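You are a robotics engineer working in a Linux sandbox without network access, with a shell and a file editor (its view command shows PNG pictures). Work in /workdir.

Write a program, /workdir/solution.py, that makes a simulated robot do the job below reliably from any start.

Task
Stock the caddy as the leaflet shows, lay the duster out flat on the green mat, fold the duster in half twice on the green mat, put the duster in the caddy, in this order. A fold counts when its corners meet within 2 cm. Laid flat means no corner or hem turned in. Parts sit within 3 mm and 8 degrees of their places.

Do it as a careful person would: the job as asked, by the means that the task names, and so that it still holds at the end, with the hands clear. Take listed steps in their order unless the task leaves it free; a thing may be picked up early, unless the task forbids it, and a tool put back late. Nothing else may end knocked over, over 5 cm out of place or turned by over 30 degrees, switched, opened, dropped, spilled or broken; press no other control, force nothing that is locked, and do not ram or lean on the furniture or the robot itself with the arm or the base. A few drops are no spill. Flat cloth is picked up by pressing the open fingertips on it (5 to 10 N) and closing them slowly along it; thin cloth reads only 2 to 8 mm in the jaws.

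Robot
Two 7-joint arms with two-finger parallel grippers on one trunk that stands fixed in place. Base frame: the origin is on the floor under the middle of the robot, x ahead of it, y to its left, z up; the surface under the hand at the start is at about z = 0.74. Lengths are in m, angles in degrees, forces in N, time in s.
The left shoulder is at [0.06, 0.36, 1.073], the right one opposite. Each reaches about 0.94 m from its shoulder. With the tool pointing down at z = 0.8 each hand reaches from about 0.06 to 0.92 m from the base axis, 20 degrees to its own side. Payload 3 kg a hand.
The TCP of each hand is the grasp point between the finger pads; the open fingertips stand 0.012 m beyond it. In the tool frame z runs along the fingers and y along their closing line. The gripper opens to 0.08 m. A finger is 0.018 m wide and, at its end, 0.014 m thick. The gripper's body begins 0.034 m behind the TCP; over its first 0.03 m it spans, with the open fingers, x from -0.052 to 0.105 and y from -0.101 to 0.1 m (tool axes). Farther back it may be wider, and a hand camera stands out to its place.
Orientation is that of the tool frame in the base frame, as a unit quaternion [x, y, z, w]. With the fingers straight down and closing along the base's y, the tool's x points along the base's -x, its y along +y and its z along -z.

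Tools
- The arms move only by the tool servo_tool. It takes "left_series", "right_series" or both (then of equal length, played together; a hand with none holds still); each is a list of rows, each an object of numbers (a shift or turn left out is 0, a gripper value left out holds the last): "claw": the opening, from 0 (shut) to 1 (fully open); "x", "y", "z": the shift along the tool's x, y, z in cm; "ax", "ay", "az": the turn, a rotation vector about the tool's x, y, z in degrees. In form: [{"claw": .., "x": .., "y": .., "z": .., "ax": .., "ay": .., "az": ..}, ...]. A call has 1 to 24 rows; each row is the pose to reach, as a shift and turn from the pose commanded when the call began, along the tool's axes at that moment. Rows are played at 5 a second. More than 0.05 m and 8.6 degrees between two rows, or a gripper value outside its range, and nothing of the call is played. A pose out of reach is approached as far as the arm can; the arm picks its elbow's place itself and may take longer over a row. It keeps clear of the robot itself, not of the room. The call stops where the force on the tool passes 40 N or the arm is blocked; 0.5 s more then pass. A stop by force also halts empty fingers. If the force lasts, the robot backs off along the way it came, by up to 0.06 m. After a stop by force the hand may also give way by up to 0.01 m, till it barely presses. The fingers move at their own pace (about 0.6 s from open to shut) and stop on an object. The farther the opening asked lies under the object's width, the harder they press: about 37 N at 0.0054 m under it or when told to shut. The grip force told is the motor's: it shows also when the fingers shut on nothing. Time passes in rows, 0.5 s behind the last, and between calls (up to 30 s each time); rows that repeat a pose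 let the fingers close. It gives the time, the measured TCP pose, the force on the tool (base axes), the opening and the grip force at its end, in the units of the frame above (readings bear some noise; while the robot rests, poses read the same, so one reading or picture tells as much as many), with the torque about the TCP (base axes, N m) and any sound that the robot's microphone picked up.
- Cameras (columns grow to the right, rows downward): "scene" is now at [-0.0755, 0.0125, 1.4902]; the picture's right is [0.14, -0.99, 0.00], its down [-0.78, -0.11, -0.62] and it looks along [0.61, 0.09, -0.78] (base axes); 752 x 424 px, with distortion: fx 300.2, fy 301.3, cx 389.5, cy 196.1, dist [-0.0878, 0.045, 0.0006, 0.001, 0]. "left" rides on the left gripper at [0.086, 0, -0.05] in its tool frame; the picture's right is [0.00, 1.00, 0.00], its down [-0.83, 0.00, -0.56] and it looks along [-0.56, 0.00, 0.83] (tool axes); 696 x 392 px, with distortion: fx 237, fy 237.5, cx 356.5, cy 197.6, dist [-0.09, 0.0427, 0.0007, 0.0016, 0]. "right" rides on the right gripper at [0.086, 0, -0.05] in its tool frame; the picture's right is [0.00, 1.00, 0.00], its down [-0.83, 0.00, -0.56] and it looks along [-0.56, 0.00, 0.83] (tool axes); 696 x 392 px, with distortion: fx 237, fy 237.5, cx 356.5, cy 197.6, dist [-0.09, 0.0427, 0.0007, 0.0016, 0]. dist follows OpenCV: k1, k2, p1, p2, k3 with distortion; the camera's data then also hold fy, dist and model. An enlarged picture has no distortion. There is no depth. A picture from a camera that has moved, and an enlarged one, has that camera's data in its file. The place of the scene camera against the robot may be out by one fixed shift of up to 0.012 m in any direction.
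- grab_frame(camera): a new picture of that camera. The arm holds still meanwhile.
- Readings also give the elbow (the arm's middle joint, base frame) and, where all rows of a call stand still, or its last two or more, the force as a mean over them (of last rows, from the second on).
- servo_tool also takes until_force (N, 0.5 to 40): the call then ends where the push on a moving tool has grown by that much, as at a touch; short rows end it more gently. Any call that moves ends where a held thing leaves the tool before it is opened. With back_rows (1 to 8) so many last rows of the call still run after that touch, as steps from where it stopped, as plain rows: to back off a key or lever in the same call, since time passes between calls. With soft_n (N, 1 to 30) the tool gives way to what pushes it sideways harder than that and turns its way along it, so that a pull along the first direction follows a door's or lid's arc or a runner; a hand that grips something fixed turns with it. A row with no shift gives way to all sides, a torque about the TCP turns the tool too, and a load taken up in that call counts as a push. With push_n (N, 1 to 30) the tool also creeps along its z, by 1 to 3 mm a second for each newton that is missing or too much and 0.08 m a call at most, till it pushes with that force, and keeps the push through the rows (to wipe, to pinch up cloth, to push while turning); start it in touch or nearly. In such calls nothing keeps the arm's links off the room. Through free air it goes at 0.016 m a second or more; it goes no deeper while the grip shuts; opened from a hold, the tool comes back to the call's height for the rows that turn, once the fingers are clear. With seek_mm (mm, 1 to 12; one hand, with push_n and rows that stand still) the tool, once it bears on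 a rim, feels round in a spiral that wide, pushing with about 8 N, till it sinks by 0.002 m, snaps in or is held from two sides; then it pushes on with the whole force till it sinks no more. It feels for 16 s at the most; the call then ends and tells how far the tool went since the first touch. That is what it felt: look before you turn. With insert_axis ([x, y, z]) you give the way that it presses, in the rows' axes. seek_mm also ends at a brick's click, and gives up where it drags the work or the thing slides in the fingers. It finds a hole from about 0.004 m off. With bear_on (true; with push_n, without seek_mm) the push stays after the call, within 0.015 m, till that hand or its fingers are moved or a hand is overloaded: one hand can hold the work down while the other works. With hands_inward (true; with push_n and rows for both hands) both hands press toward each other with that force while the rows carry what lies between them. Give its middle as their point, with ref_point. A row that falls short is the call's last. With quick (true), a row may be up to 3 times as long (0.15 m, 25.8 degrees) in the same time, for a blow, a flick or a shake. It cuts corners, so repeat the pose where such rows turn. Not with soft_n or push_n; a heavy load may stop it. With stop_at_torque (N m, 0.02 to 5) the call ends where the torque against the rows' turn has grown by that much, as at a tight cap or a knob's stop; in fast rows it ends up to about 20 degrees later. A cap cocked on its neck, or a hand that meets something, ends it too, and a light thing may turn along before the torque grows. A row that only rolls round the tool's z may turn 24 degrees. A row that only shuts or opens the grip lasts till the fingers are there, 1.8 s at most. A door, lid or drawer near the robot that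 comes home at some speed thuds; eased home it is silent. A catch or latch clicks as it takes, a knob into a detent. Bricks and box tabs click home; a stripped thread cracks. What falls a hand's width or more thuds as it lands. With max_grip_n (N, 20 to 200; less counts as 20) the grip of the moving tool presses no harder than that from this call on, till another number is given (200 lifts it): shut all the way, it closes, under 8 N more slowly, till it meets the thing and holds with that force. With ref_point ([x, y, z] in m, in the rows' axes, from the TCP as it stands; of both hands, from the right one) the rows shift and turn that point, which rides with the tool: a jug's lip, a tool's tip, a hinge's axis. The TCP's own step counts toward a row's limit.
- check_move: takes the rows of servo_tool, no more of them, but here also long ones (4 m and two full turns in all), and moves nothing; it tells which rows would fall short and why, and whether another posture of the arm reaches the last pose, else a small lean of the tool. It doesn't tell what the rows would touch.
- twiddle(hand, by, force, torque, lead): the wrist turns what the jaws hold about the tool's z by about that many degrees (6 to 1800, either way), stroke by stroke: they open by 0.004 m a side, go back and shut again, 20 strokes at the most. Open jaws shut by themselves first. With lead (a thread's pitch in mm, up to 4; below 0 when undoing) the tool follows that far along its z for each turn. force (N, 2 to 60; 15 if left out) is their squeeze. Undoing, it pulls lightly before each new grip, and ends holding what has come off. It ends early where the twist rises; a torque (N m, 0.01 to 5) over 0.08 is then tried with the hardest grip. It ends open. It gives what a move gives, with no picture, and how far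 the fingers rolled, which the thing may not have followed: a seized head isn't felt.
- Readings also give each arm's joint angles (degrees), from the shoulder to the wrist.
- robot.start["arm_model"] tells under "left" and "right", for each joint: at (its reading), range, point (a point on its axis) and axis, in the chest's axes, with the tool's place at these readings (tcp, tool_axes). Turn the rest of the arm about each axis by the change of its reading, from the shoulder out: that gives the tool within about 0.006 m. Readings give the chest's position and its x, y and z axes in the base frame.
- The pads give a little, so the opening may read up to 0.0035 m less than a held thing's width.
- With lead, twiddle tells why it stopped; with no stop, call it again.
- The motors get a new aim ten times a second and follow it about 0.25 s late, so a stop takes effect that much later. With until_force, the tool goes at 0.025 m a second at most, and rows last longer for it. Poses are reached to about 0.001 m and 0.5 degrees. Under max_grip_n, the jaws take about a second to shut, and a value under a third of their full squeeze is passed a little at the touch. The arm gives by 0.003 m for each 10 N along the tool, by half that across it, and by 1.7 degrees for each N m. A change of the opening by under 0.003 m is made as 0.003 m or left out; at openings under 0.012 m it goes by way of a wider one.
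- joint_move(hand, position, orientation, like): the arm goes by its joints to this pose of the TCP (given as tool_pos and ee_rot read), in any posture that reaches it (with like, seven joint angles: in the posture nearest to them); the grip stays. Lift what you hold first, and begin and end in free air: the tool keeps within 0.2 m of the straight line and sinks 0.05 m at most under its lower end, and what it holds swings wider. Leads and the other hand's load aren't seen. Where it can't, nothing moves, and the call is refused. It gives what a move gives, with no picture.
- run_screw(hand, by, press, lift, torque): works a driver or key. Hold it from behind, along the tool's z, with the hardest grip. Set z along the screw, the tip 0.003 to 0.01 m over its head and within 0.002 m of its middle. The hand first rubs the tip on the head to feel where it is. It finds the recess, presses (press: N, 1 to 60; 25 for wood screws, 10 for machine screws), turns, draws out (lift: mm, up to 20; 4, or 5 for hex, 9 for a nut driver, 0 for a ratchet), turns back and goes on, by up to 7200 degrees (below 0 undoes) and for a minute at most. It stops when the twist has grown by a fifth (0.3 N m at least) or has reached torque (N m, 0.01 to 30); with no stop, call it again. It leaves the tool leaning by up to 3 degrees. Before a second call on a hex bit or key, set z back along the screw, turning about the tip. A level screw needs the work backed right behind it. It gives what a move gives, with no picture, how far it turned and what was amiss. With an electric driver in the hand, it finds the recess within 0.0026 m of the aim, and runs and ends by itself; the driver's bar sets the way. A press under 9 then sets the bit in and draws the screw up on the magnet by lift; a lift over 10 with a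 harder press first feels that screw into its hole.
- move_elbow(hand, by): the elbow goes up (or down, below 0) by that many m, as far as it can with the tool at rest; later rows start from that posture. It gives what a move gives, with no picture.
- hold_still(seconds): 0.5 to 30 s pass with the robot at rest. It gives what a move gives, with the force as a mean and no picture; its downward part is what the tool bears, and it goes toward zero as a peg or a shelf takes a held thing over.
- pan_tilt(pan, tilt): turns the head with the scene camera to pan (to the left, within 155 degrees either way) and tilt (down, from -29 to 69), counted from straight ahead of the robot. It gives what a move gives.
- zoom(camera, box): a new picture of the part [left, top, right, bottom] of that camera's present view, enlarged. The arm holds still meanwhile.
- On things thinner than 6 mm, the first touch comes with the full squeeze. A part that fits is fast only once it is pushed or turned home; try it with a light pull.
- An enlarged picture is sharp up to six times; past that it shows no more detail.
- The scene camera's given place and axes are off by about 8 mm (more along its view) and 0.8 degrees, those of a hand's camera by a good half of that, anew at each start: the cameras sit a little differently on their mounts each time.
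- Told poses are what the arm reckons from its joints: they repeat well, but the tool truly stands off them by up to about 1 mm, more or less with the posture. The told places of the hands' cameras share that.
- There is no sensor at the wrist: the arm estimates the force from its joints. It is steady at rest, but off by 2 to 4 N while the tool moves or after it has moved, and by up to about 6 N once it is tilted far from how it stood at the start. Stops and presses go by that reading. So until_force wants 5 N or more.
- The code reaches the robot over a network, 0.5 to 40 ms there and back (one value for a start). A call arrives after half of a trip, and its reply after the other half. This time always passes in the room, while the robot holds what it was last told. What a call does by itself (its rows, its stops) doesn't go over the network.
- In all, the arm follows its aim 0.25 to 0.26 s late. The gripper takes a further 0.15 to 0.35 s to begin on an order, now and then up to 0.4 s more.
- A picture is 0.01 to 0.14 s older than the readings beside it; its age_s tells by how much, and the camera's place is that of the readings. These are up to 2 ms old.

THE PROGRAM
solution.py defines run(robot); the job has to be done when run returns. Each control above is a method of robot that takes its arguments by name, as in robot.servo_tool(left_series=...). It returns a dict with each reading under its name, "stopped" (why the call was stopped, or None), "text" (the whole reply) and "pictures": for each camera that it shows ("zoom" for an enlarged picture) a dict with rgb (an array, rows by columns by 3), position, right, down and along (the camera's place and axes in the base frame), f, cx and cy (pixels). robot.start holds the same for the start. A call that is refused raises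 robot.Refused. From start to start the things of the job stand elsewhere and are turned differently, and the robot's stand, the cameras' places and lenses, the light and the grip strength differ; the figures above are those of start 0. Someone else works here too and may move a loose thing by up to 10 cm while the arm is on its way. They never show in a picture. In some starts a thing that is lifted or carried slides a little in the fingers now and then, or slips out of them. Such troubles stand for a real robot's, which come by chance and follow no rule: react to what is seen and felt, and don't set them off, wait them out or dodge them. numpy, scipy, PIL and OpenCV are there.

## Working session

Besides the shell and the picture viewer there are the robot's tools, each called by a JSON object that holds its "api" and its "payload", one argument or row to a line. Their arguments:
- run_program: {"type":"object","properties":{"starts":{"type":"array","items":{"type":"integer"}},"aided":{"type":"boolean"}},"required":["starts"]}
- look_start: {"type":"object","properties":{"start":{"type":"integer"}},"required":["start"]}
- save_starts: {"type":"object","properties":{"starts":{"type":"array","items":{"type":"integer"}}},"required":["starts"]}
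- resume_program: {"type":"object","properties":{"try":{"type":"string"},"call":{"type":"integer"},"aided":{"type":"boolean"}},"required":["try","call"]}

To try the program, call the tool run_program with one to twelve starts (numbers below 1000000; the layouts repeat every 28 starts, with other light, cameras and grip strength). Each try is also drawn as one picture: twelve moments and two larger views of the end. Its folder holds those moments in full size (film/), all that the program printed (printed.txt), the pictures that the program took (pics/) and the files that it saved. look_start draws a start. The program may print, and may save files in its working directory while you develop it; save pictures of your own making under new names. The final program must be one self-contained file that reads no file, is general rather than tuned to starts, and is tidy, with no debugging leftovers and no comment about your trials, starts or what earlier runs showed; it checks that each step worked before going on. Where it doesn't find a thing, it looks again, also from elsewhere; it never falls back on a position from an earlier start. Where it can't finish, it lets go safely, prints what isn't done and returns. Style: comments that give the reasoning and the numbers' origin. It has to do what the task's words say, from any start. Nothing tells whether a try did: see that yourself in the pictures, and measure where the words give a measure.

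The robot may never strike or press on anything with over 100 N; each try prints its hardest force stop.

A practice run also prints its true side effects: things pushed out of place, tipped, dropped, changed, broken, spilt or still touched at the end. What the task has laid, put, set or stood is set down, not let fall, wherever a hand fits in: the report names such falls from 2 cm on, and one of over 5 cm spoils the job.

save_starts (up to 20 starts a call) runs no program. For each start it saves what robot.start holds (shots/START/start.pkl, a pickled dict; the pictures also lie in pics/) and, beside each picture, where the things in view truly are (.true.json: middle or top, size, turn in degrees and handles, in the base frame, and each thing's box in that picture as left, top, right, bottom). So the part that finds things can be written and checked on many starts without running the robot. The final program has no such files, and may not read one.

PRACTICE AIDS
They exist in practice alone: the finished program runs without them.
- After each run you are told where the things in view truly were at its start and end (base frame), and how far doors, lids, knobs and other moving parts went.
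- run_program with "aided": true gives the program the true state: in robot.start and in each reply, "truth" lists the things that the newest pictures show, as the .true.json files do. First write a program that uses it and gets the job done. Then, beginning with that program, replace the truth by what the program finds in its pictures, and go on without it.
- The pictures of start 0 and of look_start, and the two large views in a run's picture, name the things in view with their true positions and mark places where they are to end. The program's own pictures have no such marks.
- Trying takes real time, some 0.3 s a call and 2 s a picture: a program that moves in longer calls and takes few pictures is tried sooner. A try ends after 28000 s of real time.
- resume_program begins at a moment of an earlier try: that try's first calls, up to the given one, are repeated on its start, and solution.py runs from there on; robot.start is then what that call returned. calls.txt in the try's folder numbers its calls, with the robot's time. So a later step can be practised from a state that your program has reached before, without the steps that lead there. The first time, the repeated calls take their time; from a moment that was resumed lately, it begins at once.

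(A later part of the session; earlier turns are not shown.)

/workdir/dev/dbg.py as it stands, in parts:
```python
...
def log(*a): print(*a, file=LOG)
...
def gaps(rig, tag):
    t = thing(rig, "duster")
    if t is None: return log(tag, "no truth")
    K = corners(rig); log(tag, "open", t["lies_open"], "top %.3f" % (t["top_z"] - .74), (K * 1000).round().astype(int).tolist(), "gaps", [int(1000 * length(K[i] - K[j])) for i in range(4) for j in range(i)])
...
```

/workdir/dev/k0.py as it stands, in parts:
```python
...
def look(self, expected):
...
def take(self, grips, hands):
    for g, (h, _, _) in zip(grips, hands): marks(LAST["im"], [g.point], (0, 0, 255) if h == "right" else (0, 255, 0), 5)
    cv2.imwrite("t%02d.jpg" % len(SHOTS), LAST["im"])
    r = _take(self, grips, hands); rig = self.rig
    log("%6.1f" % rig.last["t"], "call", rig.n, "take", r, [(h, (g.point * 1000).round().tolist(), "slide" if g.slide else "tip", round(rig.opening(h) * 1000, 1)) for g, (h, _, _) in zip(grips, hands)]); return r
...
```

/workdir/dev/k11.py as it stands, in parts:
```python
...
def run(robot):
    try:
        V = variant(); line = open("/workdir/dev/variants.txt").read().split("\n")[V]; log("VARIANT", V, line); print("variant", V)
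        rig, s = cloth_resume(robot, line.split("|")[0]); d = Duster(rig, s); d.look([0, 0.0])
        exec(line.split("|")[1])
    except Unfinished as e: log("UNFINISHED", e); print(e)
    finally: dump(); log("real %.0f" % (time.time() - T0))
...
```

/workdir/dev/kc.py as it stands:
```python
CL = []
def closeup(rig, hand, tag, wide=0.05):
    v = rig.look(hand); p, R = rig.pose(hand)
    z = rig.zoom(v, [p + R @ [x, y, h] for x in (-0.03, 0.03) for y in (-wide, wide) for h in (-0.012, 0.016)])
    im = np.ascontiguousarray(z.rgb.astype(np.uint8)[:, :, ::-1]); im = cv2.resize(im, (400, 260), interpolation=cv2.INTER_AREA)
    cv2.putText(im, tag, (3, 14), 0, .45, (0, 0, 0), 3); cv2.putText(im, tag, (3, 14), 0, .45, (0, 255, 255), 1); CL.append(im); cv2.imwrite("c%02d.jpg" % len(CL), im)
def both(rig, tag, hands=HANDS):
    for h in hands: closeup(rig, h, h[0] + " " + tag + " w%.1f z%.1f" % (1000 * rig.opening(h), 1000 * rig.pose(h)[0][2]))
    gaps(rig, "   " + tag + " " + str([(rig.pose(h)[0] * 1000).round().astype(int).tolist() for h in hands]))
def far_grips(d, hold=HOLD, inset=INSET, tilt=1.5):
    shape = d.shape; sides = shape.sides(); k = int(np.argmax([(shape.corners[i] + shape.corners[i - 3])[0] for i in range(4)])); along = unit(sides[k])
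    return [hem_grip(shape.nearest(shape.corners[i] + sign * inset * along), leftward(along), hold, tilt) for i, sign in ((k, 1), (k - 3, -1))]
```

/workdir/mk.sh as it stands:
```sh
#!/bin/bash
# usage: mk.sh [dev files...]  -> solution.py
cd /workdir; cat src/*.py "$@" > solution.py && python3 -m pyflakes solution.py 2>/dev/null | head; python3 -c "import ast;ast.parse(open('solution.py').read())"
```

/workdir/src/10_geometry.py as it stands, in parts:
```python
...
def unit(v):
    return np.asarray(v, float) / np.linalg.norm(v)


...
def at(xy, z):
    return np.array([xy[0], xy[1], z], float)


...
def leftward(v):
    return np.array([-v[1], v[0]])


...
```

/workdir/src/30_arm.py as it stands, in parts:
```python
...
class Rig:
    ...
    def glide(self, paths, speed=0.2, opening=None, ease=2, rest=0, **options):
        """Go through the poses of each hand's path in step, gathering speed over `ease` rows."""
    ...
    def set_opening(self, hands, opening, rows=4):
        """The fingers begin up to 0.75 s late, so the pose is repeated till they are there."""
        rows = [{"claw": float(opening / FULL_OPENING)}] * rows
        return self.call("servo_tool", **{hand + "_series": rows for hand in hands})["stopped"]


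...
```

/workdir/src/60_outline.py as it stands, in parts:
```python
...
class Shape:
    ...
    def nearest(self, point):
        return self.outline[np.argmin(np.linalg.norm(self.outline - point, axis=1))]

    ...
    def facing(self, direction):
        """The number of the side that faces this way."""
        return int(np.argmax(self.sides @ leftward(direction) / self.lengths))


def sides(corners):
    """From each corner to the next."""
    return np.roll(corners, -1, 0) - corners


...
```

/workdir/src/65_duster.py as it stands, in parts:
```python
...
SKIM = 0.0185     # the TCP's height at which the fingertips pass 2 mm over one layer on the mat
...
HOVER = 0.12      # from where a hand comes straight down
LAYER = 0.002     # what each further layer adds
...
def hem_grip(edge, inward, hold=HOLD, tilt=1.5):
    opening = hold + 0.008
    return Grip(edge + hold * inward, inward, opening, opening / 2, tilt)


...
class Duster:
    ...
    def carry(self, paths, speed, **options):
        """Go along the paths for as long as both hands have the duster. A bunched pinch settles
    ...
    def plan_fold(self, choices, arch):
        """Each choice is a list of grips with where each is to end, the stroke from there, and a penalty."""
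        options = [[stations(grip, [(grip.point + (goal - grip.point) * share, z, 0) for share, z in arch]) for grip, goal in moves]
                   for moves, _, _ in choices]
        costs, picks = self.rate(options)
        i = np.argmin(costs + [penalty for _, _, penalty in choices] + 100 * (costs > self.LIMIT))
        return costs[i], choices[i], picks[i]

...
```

View /workdir/view/m.png

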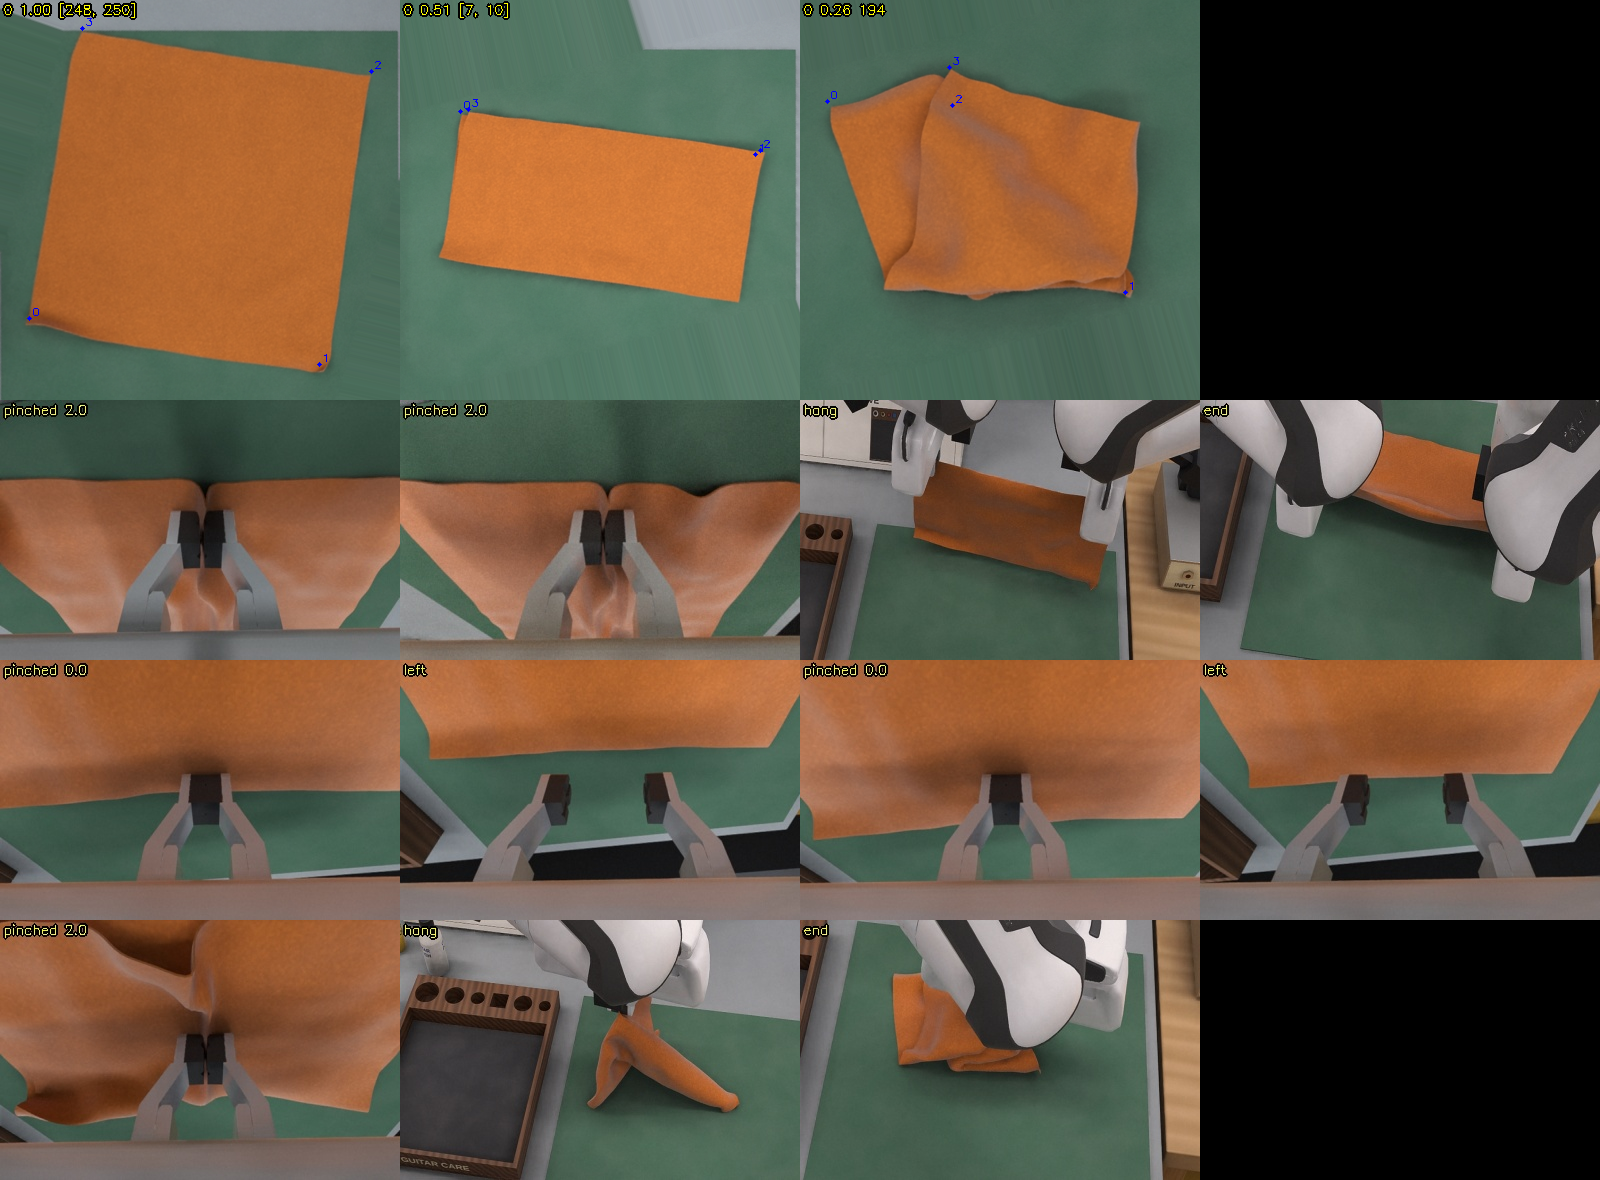

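```bash
cd /workdir && cat >> dev/k11.py <<'E'
def f2(d, side=-1, hold=0.034, bias=0.0, over=0.005, aim=0.0, h=0.0, top=0.04, opening=0.03, stroke=((0.02, 0.003), (0.045, 0.003)), aside=0.0, tilt=1.5, lean=0.6, shots=True):
    """side: the y sign of the carried edge; bias/aim/aside count towards the open edge"""
    rig, shape = d.rig, d.shape; k = shape.facing([0, side]); out = d.open_way
    start, end = (shape.middles[i] + bias * out for i in (k, k - 2)); inward, onward = leftward(unit(shape.sides[k])), unit(end - start)
    goal = end - (hold - over + lean * h) * onward + aim * out; low = SKIM + 3 * LAYER; grip = hem_grip(shape.nearest(start), inward, hold, tilt)
    arch = [(0.06, 0.033), (0.3, top), (0.5, top), (0.7, max(top - 0.003, low + h)), (0.94, max(0.033, low + h + 0.003)), (1, low + h)]
    cost, _, hands = d.plan_fold([([(grip, goal)], None, 0)], arch); (hand, path, _), = hands
    if not d.take([grip], hands): return d.look([0, 0])
    d.carry({hand: path[1:]}, 0.1, ease=4); closeup(rig, hand, "end", 0.08); gaps(rig, "        end")
    rig.set_opening([hand], opening); closeup(rig, hand, "open", 0.08); gaps(rig, "        open")
    p, R = path[-1]; n = max(s[0] for s in stroke); P = [(at(p[:2] + a * onward + aside * a / n * out, low + z), R) for a, z in stroke]
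    rig.glide({hand: P}, 0.05, ease=1); closeup(rig, hand, "stroked", 0.08); gaps(rig, "        stroked")
    rig.glide({hand: [(at(P[-1][0], HOVER), R)]}, 0.1); d.folds.append(onward); d.look([0, 0])
E
cat > dev/variants.txt <<'E'
057_start0|d.open_way=np.array([.989,-.15]); f2(d)
057_start0|d.open_way=np.array([.989,-.15]); f2(d, hold=0.024, h=0.025, top=0.05, opening=0.04, stroke=((0.026,0.025),(0.032,0),(0.058,0)))
057_start0|d.open_way=np.array([.989,-.15]); f2(d, hold=0.034, h=0.025, top=0.05, opening=0.04, stroke=((0.026,0.025),(0.032,0),(0.068,0)))
E
rm -rf ctr/*; ./mk.sh dev/dbg.py dev/k0.py dev/kc.py dev/k11.py; grep -n "zoom" runs/059_start0/calls.txt | tail -14 | tr '\n' ';'
```

```text
167:167 369.0 s zoom;183:183 405.5 s zoom;185:185 405.6 s zoom;188:188 410.2 s zoom;191:191 413.8 s zoom;200:200 431.5 s zoom;207:207 446.5 s zoom;211:211 449.7 s zoom;217:217 462.4 s zoom;221:221 465.9 s zoom;227:227 478.9 s zoom;230:230 483.3 s zoom;233:233 486.7 s zoom;239:239 495.0 s zoom;
```

{"api": "resume_program", "payload": {
  "try": "059_start0",
  "call": 200,
  "aided": true
}}

```text
start 0: the program ran to its end; ended at 462 s after 23 calls; force stops 0; side effects: none; picture: runs/060_start0/film.png
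truly, at the start (base frame, m): graphite tube middle [0.495, 0.454, 0.767], turned -4.0 degrees; brass slide middle [0.368, 0.49, 0.77], turned 4.0 degrees; fret oil bottle middle [0.646, 0.491, 0.777], turned -171.0 degrees; string wax stick middle [0.29, 0.421, 0.774], turned -73.0 degrees; guitar polish bottle middle [0.616, 0.416, 0.785], turned 46.0 degrees; soundhole humidifier middle [0.541, 0.492, 0.777], turned 73.0 degrees; duster middle [0.69, -0.06, 0.756], its own corners [[0.599, -0.012, 0.75], [0.599, -0.071, 0.744], [0.789, -0.057, 0.741], [0.726, 0.032, 0.745]], 31% lying open; green mat top [0.437, 0.017, 0.742], turned 90.0 degrees; caddy top [0.422, 0.323, 0.746], turned 90.0 degrees; burnt valve middle [0.585, -0.322, 0.829], turned -90.0 degrees; thumb nut middle [0.585, -0.36, 0.886], turned -90.0 degrees; retainer bar middle [0.585, -0.36, 0.874], turned -90.0 degrees; pickup cover middle [0.417, 0.668, 0.751], turned -90.0 degrees; amplifier chassis middle [0.62, -0.36, 0.815], turned -90.0 degrees; burnt valve middle [0.585, -0.398, 0.829], turned -90.0 degrees; black coil middle [0.389, 0.968, 0.746], turned -90.0 degrees
truly, at the end (base frame, m): graphite tube middle [0.495, 0.454, 0.767], turned -4.0 degrees; brass slide middle [0.368, 0.49, 0.77], turned 4.0 degrees; fret oil bottle middle [0.646, 0.491, 0.777], turned -171.0 degrees; string wax stick middle [0.29, 0.421, 0.774], turned -73.0 degrees; guitar polish bottle middle [0.616, 0.416, 0.785], turned 46.0 degrees; soundhole humidifier middle [0.541, 0.492, 0.777], turned 73.0 degrees; duster middle [0.474, 0.082, 0.747], its own corners [[0.54, 0.132, 0.744], [0.535, 0.122, 0.76], [0.539, 0.147, 0.756], [0.54, 0.123, 0.744]], 26% lying open; green mat top [0.437, 0.017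, 0.742], turned 90.0 degrees; caddy top [0.422, 0.323, 0.746], turned 90.0 degrees; small pickup ring middle [0.487, -0.85, 0.757], turned 0.0 degrees; parts board middle [0.567, -0.85, 0.749], turned -90.0 degrees; scrap tray middle [0.487, -0.635, 0.756], turned -90.0 degrees; caddy middle [0.447, 0.323, 0.755], turned -90.0 degrees
variant 0
```

{"api": "resume_program", "payload": {
  "try": "059_start0",
  "call": 200,
  "aided": true
}}

```text
start 0: the program ran to its end; ended at 462 s after 23 calls; force stops 0; side effects: none; picture: runs/061_start0/film.png
truly, at the start (base frame, m): graphite tube middle [0.495, 0.454, 0.767], turned -4.0 degrees; brass slide middle [0.368, 0.49, 0.77], turned 4.0 degrees; fret oil bottle middle [0.646, 0.491, 0.777], turned -171.0 degrees; string wax stick middle [0.29, 0.421, 0.774], turned -73.0 degrees; guitar polish bottle middle [0.616, 0.416, 0.785], turned 46.0 degrees; soundhole humidifier middle [0.541, 0.492, 0.777], turned 73.0 degrees; duster middle [0.69, -0.06, 0.756], its own corners [[0.599, -0.012, 0.75], [0.599, -0.071, 0.744], [0.789, -0.057, 0.741], [0.726, 0.032, 0.745]], 31% lying open; green mat top [0.437, 0.017, 0.742], turned 90.0 degrees; caddy top [0.422, 0.323, 0.746], turned 90.0 degrees; burnt valve middle [0.585, -0.322, 0.829], turned -90.0 degrees; thumb nut middle [0.585, -0.36, 0.886], turned -90.0 degrees; retainer bar middle [0.585, -0.36, 0.874], turned -90.0 degrees; pickup cover middle [0.417, 0.668, 0.751], turned -90.0 degrees; amplifier chassis middle [0.62, -0.36, 0.815], turned -90.0 degrees; burnt valve middle [0.585, -0.398, 0.829], turned -90.0 degrees; black coil middle [0.389, 0.968, 0.746], turned -90.0 degrees
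truly, at the end (base frame, m): graphite tube middle [0.495, 0.454, 0.767], turned -4.0 degrees; brass slide middle [0.368, 0.49, 0.77], turned 4.0 degrees; fret oil bottle middle [0.646, 0.491, 0.777], turned -171.0 degrees; string wax stick middle [0.29, 0.421, 0.774], turned -73.0 degrees; guitar polish bottle middle [0.616, 0.416, 0.785], turned 46.0 degrees; soundhole humidifier middle [0.541, 0.492, 0.777], turned 73.0 degrees; duster middle [0.472, 0.08, 0.746], its own corners [[0.54, 0.128, 0.744], [0.529, 0.127, 0.762], [0.533, 0.143, 0.745], [0.54, 0.119, 0.745]], 26% lying open; green mat top [0.437, 0.017, 0.742], turned 90.0 degrees; caddy top [0.422, 0.323, 0.746], turned 90.0 degrees; small pickup ring middle [0.487, -0.85, 0.757], turned 0.0 degrees; parts board middle [0.567, -0.85, 0.749], turned -90.0 degrees; caddy middle [0.447, 0.323, 0.755], turned -90.0 degrees; scrap tray middle [0.487, -0.635, 0.756], turned -90.0 degrees
variant 1
```

{"api": "resume_program", "payload": {
  "try": "059_start0",
  "call": 200,
  "aided": true
}}

```text
start 0: the program ran to its end; ended at 462 s after 23 calls; force stops 0; side effects: none; picture: runs/062_start0/film.png
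truly, at the start (base frame, m): graphite tube middle [0.495, 0.454, 0.767], turned -4.0 degrees; brass slide middle [0.368, 0.49, 0.77], turned 4.0 degrees; fret oil bottle middle [0.646, 0.491, 0.777], turned -171.0 degrees; string wax stick middle [0.29, 0.421, 0.774], turned -73.0 degrees; guitar polish bottle middle [0.616, 0.416, 0.785], turned 46.0 degrees; soundhole humidifier middle [0.541, 0.492, 0.777], turned 73.0 degrees; duster middle [0.69, -0.06, 0.756], its own corners [[0.599, -0.012, 0.75], [0.599, -0.071, 0.744], [0.789, -0.057, 0.741], [0.726, 0.032, 0.745]], 31% lying open; green mat top [0.437, 0.017, 0.742], turned 90.0 degrees; caddy top [0.422, 0.323, 0.746], turned 90.0 degrees; burnt valve middle [0.585, -0.322, 0.829], turned -90.0 degrees; thumb nut middle [0.585, -0.36, 0.886], turned -90.0 degrees; retainer bar middle [0.585, -0.36, 0.874], turned -90.0 degrees; pickup cover middle [0.417, 0.668, 0.751], turned -90.0 degrees; amplifier chassis middle [0.62, -0.36, 0.815], turned -90.0 degrees; burnt valve middle [0.585, -0.398, 0.829], turned -90.0 degrees; black coil middle [0.389, 0.968, 0.746], turned -90.0 degrees
truly, at the end (base frame, m): graphite tube middle [0.495, 0.454, 0.767], turned -4.0 degrees; brass slide middle [0.368, 0.49, 0.77], turned 4.0 degrees; fret oil bottle middle [0.646, 0.491, 0.777], turned -171.0 degrees; string wax stick middle [0.29, 0.421, 0.774], turned -73.0 degrees; guitar polish bottle middle [0.616, 0.416, 0.785], turned 46.0 degrees; soundhole humidifier middle [0.541, 0.492, 0.777], turned 73.0 degrees; duster middle [0.472, 0.077, 0.745], its own corners [[0.541, 0.132, 0.744], [0.528, 0.121, 0.76], [0.535, 0.134, 0.749], [0.54, 0.127, 0.744]], 26% lying open; green mat top [0.437, 0.017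, 0.742], turned 90.0 degrees; caddy top [0.422, 0.323, 0.746], turned 90.0 degrees; small pickup ring middle [0.487, -0.85, 0.757], turned 0.0 degrees; parts board middle [0.567, -0.85, 0.749], turned -90.0 degrees; caddy middle [0.447, 0.323, 0.755], turned -90.0 degrees; scrap tray middle [0.487, -0.635, 0.756], turned -90.0 degrees
variant 2
```

```bash
cd /workdir; cat > dev/rows.py <<'E'
import sys,glob,cv2,numpy as np,subprocess
rows=[]
for r in sys.argv[1:]:
    print(subprocess.run("grep -vE 'plan fold|take True' runs/%s/log.txt | sed -n '1p;4,$p' | cut -c1-170"%r,shell=True,capture_output=True,text=True).stdout)
    subprocess.run(['python3','dev/zv.py','220','-1:',r]); top=cv2.imread('view/m.png')[:220,:220]
    ims=[cv2.resize(cv2.imread(f),(338,220)) for f in sorted(glob.glob('runs/%s/c[0-9][0-9].jpg'%r))[-4:]]
    rows.append(np.hstack(ims+[top]))
w=max(x.shape[1] for x in rows); cv2.imwrite('view/m.png',np.vstack([np.pad(x,((0,0),(0,w-x.shape[1]),(0,0))) for x in rows]))
E
python3 dev/rows.py 060_start0 061_start0 062_start0
```

```text
VARIANT 0 057_start0|d.open_way=np.array([.989,-.15]); f2(d)
        pinch left True w 2.2 z 15.0 F [-2. -0.  2.] open 42
        end open 0.25 top 0.036 [[105, 115, 4], [67, 51, 17], [90, 62, 24], [106, 106, 6]] gaps [76, 59, 26, 9, 69, 51]
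        open open 0.25 top 0.040 [[105, 115, 4], [85, 81, 39], [95, 85, 40], [106, 106, 4]] gaps [53, 48, 10, 9, 48, 43]
        stroked open 0.26 top 0.030 [[105, 115, 4], [100, 105, 20], [104, 130, 16], [105, 106, 3]] gaps [19, 19, 25, 9, 17, 27]
 462.2 call 23 LOOK area 0.274 mid [37. 68.] sides [134. 142. 124. 125.] short [3. 4. 0. 4.] real 134
        truth open 0.26 top 0.030 [[105, 115, 4], [100, 105, 20], [104, 130, 16], [105, 106, 4]] gaps [19, 19, 25, 9, 16, 26]
real 134

VARIANT 1 057_start0|d.open_way=np.array([.989,-.15]); f2(d, hold=0.024, h=0.025, top=0.05, opening=0.04, stroke=((0.026,0.025),(0.032,0),(0.058,0)))
        pinch left True w 2.2 z 15.0 F [-1.  0.  3.] open 32
        end open 0.25 top 0.063 [[105, 112, 4], [56, 55, 47], [99, 102, 44], [105, 102, 7]] gaps [87, 41, 64, 10, 79, 37]
        open open 0.26 top 0.022 [[105, 111, 4], [93, 111, 22], [98, 127, 5], [105, 102, 6]] gaps [21, 16, 23, 9, 21, 25]
        stroked open 0.26 top 0.022 [[105, 111, 4], [94, 110, 22], [98, 127, 5], [106, 102, 5]] gaps [21, 16, 24, 9, 21, 25]
 461.9 call 23 LOOK area 0.270 mid [34. 65.] sides [131. 132. 130. 128.] short [1. 0. 9. 2.] real 51
        truth open 0.26 top 0.022 [[105, 111, 4], [94, 111, 22], [98, 127, 5], [105, 102, 5]] gaps [21, 16, 23, 9, 21, 24]
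real 51

VARIANT 2 057_start0|d.open_way=np.array([.989,-.15]); f2(d, hold=0.034, h=0.025, top=0.05, opening=0.04, stroke=((0.026,0.025),(0.032,0),(0.068,0)))
        pinch left True w 2.5 z 15.0 F [-2. -0.  1.] open 42
        end open 0.26 top 0.059 [[105, 115, 4], [74, 42, 44], [101, 78, 59], [105, 109, 7]] gaps [89, 66, 48, 6, 83, 60]
        open open 0.26 top 0.022 [[105, 115, 4], [93, 105, 20], [100, 117, 9], [105, 110, 5]] gaps [22, 7, 18, 5, 20, 9]
        stroked open 0.26 top 0.020 [[106, 115, 4], [93, 105, 20], [100, 117, 9], [105, 110, 4]] gaps [23, 8, 18, 5, 20, 9]
 461.9 call 23 LOOK area 0.266 mid [34. 62.] sides [130. 127. 130. 128.] short [1. 1. 1. 5.] real 55
        truth open 0.26 top 0.020 [[106, 115, 4], [93, 105, 20], [100, 117, 9], [105, 110, 4]] gaps [23, 8, 18, 5, 20, 9]
real 55
```

View /workdir/view/m.png

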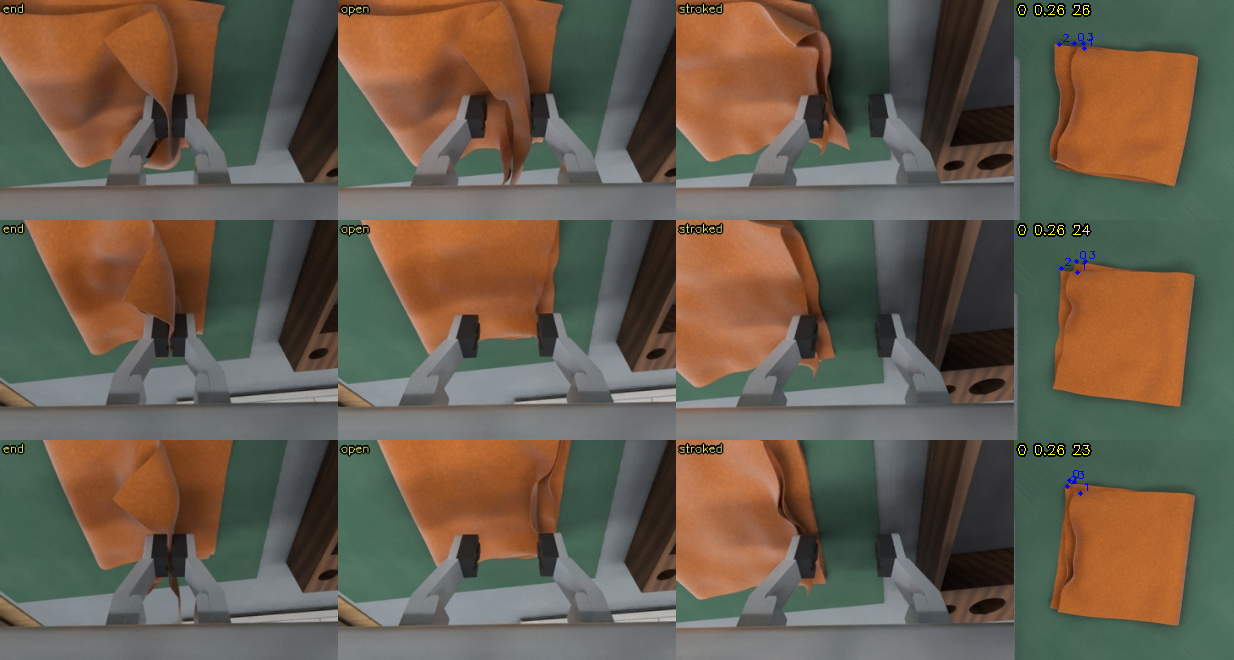

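```bash
cd /workdir && cat > dev/variants.txt <<'E'
057_start0|d.open_way=-np.array([.989,-.15]); f2(d, hold=0.034, h=0.025, top=0.05, opening=0.04, stroke=((0.026,0.025),(0.032,0),(0.068,0)))
057_start0|d.open_way=-np.array([.989,-.15]); f2(d, side=1, hold=0.03, h=0.025, top=0.05, opening=0.04, stroke=((0.026,0.025),(0.032,-0.002),(0.068,-0.002)))
057_start0|d.open_way=-np.array([.989,-.15]); f2(d, hold=0.034, bias=-0.016, h=0.025, top=0.05, opening=0.05, stroke=((0.026,0.025),))
E
rm -rf ctr/*; sed -n 198,201p runs/058_start0/calls.txt
```

```text
198 427.9 s servo_tool
199 428.0 s grab_frame
200 428.0 s zoom
201 434.1 s servo_tool
```

{"api": "resume_program", "payload": {
  "try": "058_start0",
  "call": 200,
  "aided": true
}}

```text
start 0: the program ran to its end; ended at 472 s after 27 calls; force stops 0; side effects: none; picture: runs/063_start0/film.png
truly, at the start (base frame, m): graphite tube middle [0.495, 0.454, 0.767], turned -4.0 degrees; brass slide middle [0.368, 0.49, 0.77], turned 4.0 degrees; fret oil bottle middle [0.646, 0.491, 0.777], turned -171.0 degrees; string wax stick middle [0.29, 0.421, 0.774], turned -73.0 degrees; guitar polish bottle middle [0.616, 0.416, 0.785], turned 46.0 degrees; soundhole humidifier middle [0.541, 0.492, 0.777], turned 73.0 degrees; duster middle [0.69, -0.06, 0.756], its own corners [[0.599, -0.012, 0.75], [0.599, -0.071, 0.744], [0.789, -0.057, 0.741], [0.726, 0.032, 0.745]], 31% lying open; green mat top [0.437, 0.017, 0.742], turned 90.0 degrees; caddy top [0.422, 0.323, 0.746], turned 90.0 degrees; burnt valve middle [0.585, -0.322, 0.829], turned -90.0 degrees; thumb nut middle [0.585, -0.36, 0.886], turned -90.0 degrees; retainer bar middle [0.585, -0.36, 0.874], turned -90.0 degrees;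 pickup cover middle [0.417, 0.668, 0.751], turned -90.0 degrees; amplifier chassis middle [0.62, -0.36, 0.815], turned -90.0 degrees; burnt valve middle [0.585, -0.398, 0.829], turned -90.0 degrees; black coil middle [0.389, 0.968, 0.746], turned -90.0 degrees
truly, at the end (base frame, m): graphite tube middle [0.495, 0.454, 0.767], turned -4.0 degrees; brass slide middle [0.368, 0.49, 0.77], turned 4.0 degrees; fret oil bottle middle [0.646, 0.491, 0.777], turned -171.0 degrees; string wax stick middle [0.29, 0.421, 0.774], turned -73.0 degrees; guitar polish bottle middle [0.616, 0.416, 0.785], turned 46.0 degrees; soundhole humidifier middle [0.541, 0.492, 0.777], turned 73.0 degrees; duster middle [0.44, 0.092, 0.747], its own corners [[0.395, 0.164, 0.744], [0.391, 0.157, 0.746], [0.4, 0.161, 0.752], [0.391, 0.153, 0.744]], 26% lying open; green mat top [0.437, 0.017, 0.742], turned 90.0 degrees; caddy top [0.422, 0.323, 0.746], turned 90.0 degrees; small pickup ring middle [0.487, -0.85, 0.757], turned 0.0 degrees; parts board middle [0.567, -0.85, 0.749], turned -90.0 degrees; caddy middle [0.447, 0.323, 0.755], turned -90.0 degrees; scrap tray middle [0.487, -0.635, 0.756], turned -90.0 degrees
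variant 0
```

{"api": "resume_program", "payload": {
  "try": "058_start0",
  "call": 200,
  "aided": true
}}

```text
start 0: the program ran to its end; ended at 456 s after 23 calls; force stops 0; side effects: none; picture: runs/064_start0/film.png
truly, at the start (base frame, m): graphite tube middle [0.495, 0.454, 0.767], turned -4.0 degrees; brass slide middle [0.368, 0.49, 0.77], turned 4.0 degrees; fret oil bottle middle [0.646, 0.491, 0.777], turned -171.0 degrees; string wax stick middle [0.29, 0.421, 0.774], turned -73.0 degrees; guitar polish bottle middle [0.616, 0.416, 0.785], turned 46.0 degrees; soundhole humidifier middle [0.541, 0.492, 0.777], turned 73.0 degrees; duster middle [0.69, -0.06, 0.756], its own corners [[0.599, -0.012, 0.75], [0.599, -0.071, 0.744], [0.789, -0.057, 0.741], [0.726, 0.032, 0.745]], 31% lying open; green mat top [0.437, 0.017, 0.742], turned 90.0 degrees; caddy top [0.422, 0.323, 0.746], turned 90.0 degrees; burnt valve middle [0.585, -0.322, 0.829], turned -90.0 degrees; thumb nut middle [0.585, -0.36, 0.886], turned -90.0 degrees; retainer bar middle [0.585, -0.36, 0.874], turned -90.0 degrees; pickup cover middle [0.417, 0.668, 0.751], turned -90.0 degrees; amplifier chassis middle [0.62, -0.36, 0.815], turned -90.0 degrees; burnt valve middle [0.585, -0.398, 0.829], turned -90.0 degrees; black coil middle [0.389, 0.968, 0.746], turned -90.0 degrees
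truly, at the end (base frame, m): graphite tube middle [0.495, 0.454, 0.767], turned -4.0 degrees; brass slide middle [0.368, 0.49, 0.77], turned 4.0 degrees; fret oil bottle middle [0.646, 0.491, 0.777], turned -171.0 degrees; string wax stick middle [0.29, 0.421, 0.774], turned -73.0 degrees; guitar polish bottle middle [0.616, 0.416, 0.785], turned 46.0 degrees; soundhole humidifier middle [0.541, 0.492, 0.777], turned 73.0 degrees; duster middle [0.421, -0.039, 0.747], its own corners [[0.367, -0.103, 0.749], [0.357, -0.081, 0.753], [0.353, -0.093, 0.743], [0.353, -0.073, 0.757]], 26% lying open; green mat top [0.437, 0.017, 0.742], turned 90.0 degrees; caddy top [0.422, 0.323, 0.746], turned 90.0 degrees; black coil middle [0.389, 0.968, 0.746], turned -90.0 degrees; cream coil middle [0.445, 0.968, 0.746], turned -90.0 degrees; bar magnet middle [0.524, 0.936, 0.758], turned -90.0 degrees; maple spacer middle [0.579, 0.818, 0.758], turned -90.0 degrees; base plate middle [0.589, 0.936, 0.762], turned -90.0 degrees; pole piece middle [0.547, 0.743, 0.76], turned -90.0 degrees; pickup parts board middle [0.567, 0.818, 0.747], turned -90.0 degrees
variant 1
```

{"api": "resume_program", "payload": {
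  "try": "058_start0",
  "call": 200,
  "aided": true
}}

```text
start 0: the program ran to its end; ended at 470 s after 27 calls; force stops 0; side effects: none; picture: runs/065_start0/film.png
truly, at the start (base frame, m): graphite tube middle [0.495, 0.454, 0.767], turned -4.0 degrees; brass slide middle [0.368, 0.49, 0.77], turned 4.0 degrees; fret oil bottle middle [0.646, 0.491, 0.777], turned -171.0 degrees; string wax stick middle [0.29, 0.421, 0.774], turned -73.0 degrees; guitar polish bottle middle [0.616, 0.416, 0.785], turned 46.0 degrees; soundhole humidifier middle [0.541, 0.492, 0.777], turned 73.0 degrees; duster middle [0.69, -0.06, 0.756], its own corners [[0.599, -0.012, 0.75], [0.599, -0.071, 0.744], [0.789, -0.057, 0.741], [0.726, 0.032, 0.745]], 31% lying open; green mat top [0.437, 0.017, 0.742], turned 90.0 degrees; caddy top [0.422, 0.323, 0.746], turned 90.0 degrees; burnt valve middle [0.585, -0.322, 0.829], turned -90.0 degrees; thumb nut middle [0.585, -0.36, 0.886], turned -90.0 degrees; retainer bar middle [0.585, -0.36, 0.874], turned -90.0 degrees; pickup cover middle [0.417, 0.668, 0.751], turned -90.0 degrees; amplifier chassis middle [0.62, -0.36, 0.815], turned -90.0 degrees; burnt valve middle [0.585, -0.398, 0.829], turned -90.0 degrees; black coil middle [0.389, 0.968, 0.746], turned -90.0 degrees
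truly, at the end (base frame, m): graphite tube middle [0.495, 0.454, 0.767], turned -4.0 degrees; brass slide middle [0.368, 0.49, 0.77], turned 4.0 degrees; fret oil bottle middle [0.646, 0.491, 0.777], turned -171.0 degrees; string wax stick middle [0.29, 0.421, 0.774], turned -73.0 degrees; guitar polish bottle middle [0.616, 0.416, 0.785], turned 46.0 degrees; soundhole humidifier middle [0.541, 0.492, 0.777], turned 73.0 degrees; duster middle [0.441, 0.091, 0.747], its own corners [[0.396, 0.164, 0.747], [0.394, 0.158, 0.749], [0.397, 0.159, 0.759], [0.391, 0.153, 0.744]], 26% lying open; green mat top [0.437, 0.017, 0.742], turned 90.0 degrees; caddy top [0.422, 0.323, 0.746], turned 90.0 degrees; small pickup ring middle [0.487, -0.85, 0.757], turned 0.0 degrees; parts board middle [0.567, -0.85, 0.749], turned -90.0 degrees; caddy middle [0.447, 0.323, 0.755], turned -90.0 degrees; scrap tray middle [0.487, -0.635, 0.756], turned -90.0 degrees
variant 2
```

```bash
cd /workdir; python3 dev/rows.py 063_start0 064_start0 065_start0
```

```text
VARIANT 0 057_start0|d.open_way=-np.array([.989,-.15]); f2(d, hold=0.034, h=0.025, top=0.05, opening=0.04, stroke=((0.026,0.025),(0.032,0),(0.068,0)))
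        pinch left True w 2.2 z 15.2 F [-1. -2.  4.] open 42
        end open 0.25 top 0.061 [[-34, 147, 14], [-38, 126, 47], [-35, 73, 48], [-44, 137, 4]] gaps [39, 81, 53, 17, 44, 78]
        open open 0.26 top 0.022 [[-40, 148, 4], [-44, 141, 6], [-35, 145, 12], [-44, 137, 4]] gaps [8, 9, 11, 11, 4, 14]
        stroked open 0.26 top 0.022 [[-40, 148, 4], [-44, 141, 6], [-35, 145, 12], [-44, 137, 4]] gaps [8, 9, 11, 11, 4, 14]
 471.5 call 27 LOOK area 0.259 mid [ 6. 75.] sides [132. 124. 126. 128.] short [3. 3. 1. 3.] real 220
        truth open 0.26 top 0.022 [[-40, 148, 4], [-44, 141, 6], [-35, 145, 12], [-44, 137, 4]] gaps [8, 9, 11, 11, 4, 14]
real 220

VARIANT 1 057_start0|d.open_way=-np.array([.989,-.15]); f2(d, side=1, hold=0.03, h=0.025, top=0.05, opening=0.04, stroke=((0.026,0.025),(0.032,-0.002),(0.068,-0.002)))
        pinch right True w 2.2 z 16.3 F [-1. -0.  3.] open 38
        end open 0.25 top 0.062 [[-61, -60, 56], [-78, -96, 15], [-82, -109, 3], [-64, -54, 48]] gaps [57, 75, 18, 10, 55, 73]
        open open 0.26 top 0.024 [[-68, -119, 11], [-78, -97, 13], [-82, -109, 3], [-79, -90, 19]] gaps [24, 18, 16, 32, 9, 25]
        stroked open 0.26 top 0.024 [[-69, -119, 9], [-78, -97, 13], [-82, -109, 3], [-82, -89, 17]] gaps [24, 17, 16, 33, 9, 24]
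 455.4 call 23 LOOK area 0.270 mid [-13. -57.] sides [131. 126. 130. 136.] short [11.  1.  0.  1.] real 69
        truth open 0.26 top 0.024 [[-68, -119, 9], [-78, -97, 13], [-82, -109, 3], [-82, -89, 17]] gaps [24, 18, 16, 34, 9, 24]
real 69

VARIANT 2 057_start0|d.open_way=-np.array([.989,-.15]); f2(d, hold=0.034, bias=-0.016, h=0.025, top=0.05, opening=0.05, stroke=((0.026,0.025),))
        pinch left True w 2.2 z 15.3 F [-1. -0.  1.] open 42
        end open 0.26 top 0.061 [[-34, 147, 14], [-30, 131, 35], [-46, 69, 41], [-44, 137, 4]] gaps [26, 83, 64, 17, 34, 77]
        open open 0.26 top 0.021 [[-39, 148, 7], [-41, 142, 9], [-38, 143, 19], [-44, 137, 4]] gaps [6, 13, 10, 12, 7, 17]
        stroked open 0.26 top 0.021 [[-39, 148, 7], [-41, 142, 9], [-38, 143, 19], [-44, 137, 4]] gaps [6, 13, 10, 12, 7, 17]
 470.1 call 27 LOOK area 0.261 mid [ 5. 75.] sides [132. 124. 127. 130.] short [4. 2. 2. 2.] real 98
        truth open 0.26 top 0.021 [[-39, 148, 7], [-41, 142, 9], [-38, 143, 19], [-44, 137, 4]] gaps [6, 13, 10, 12, 7, 17]
real 98
```

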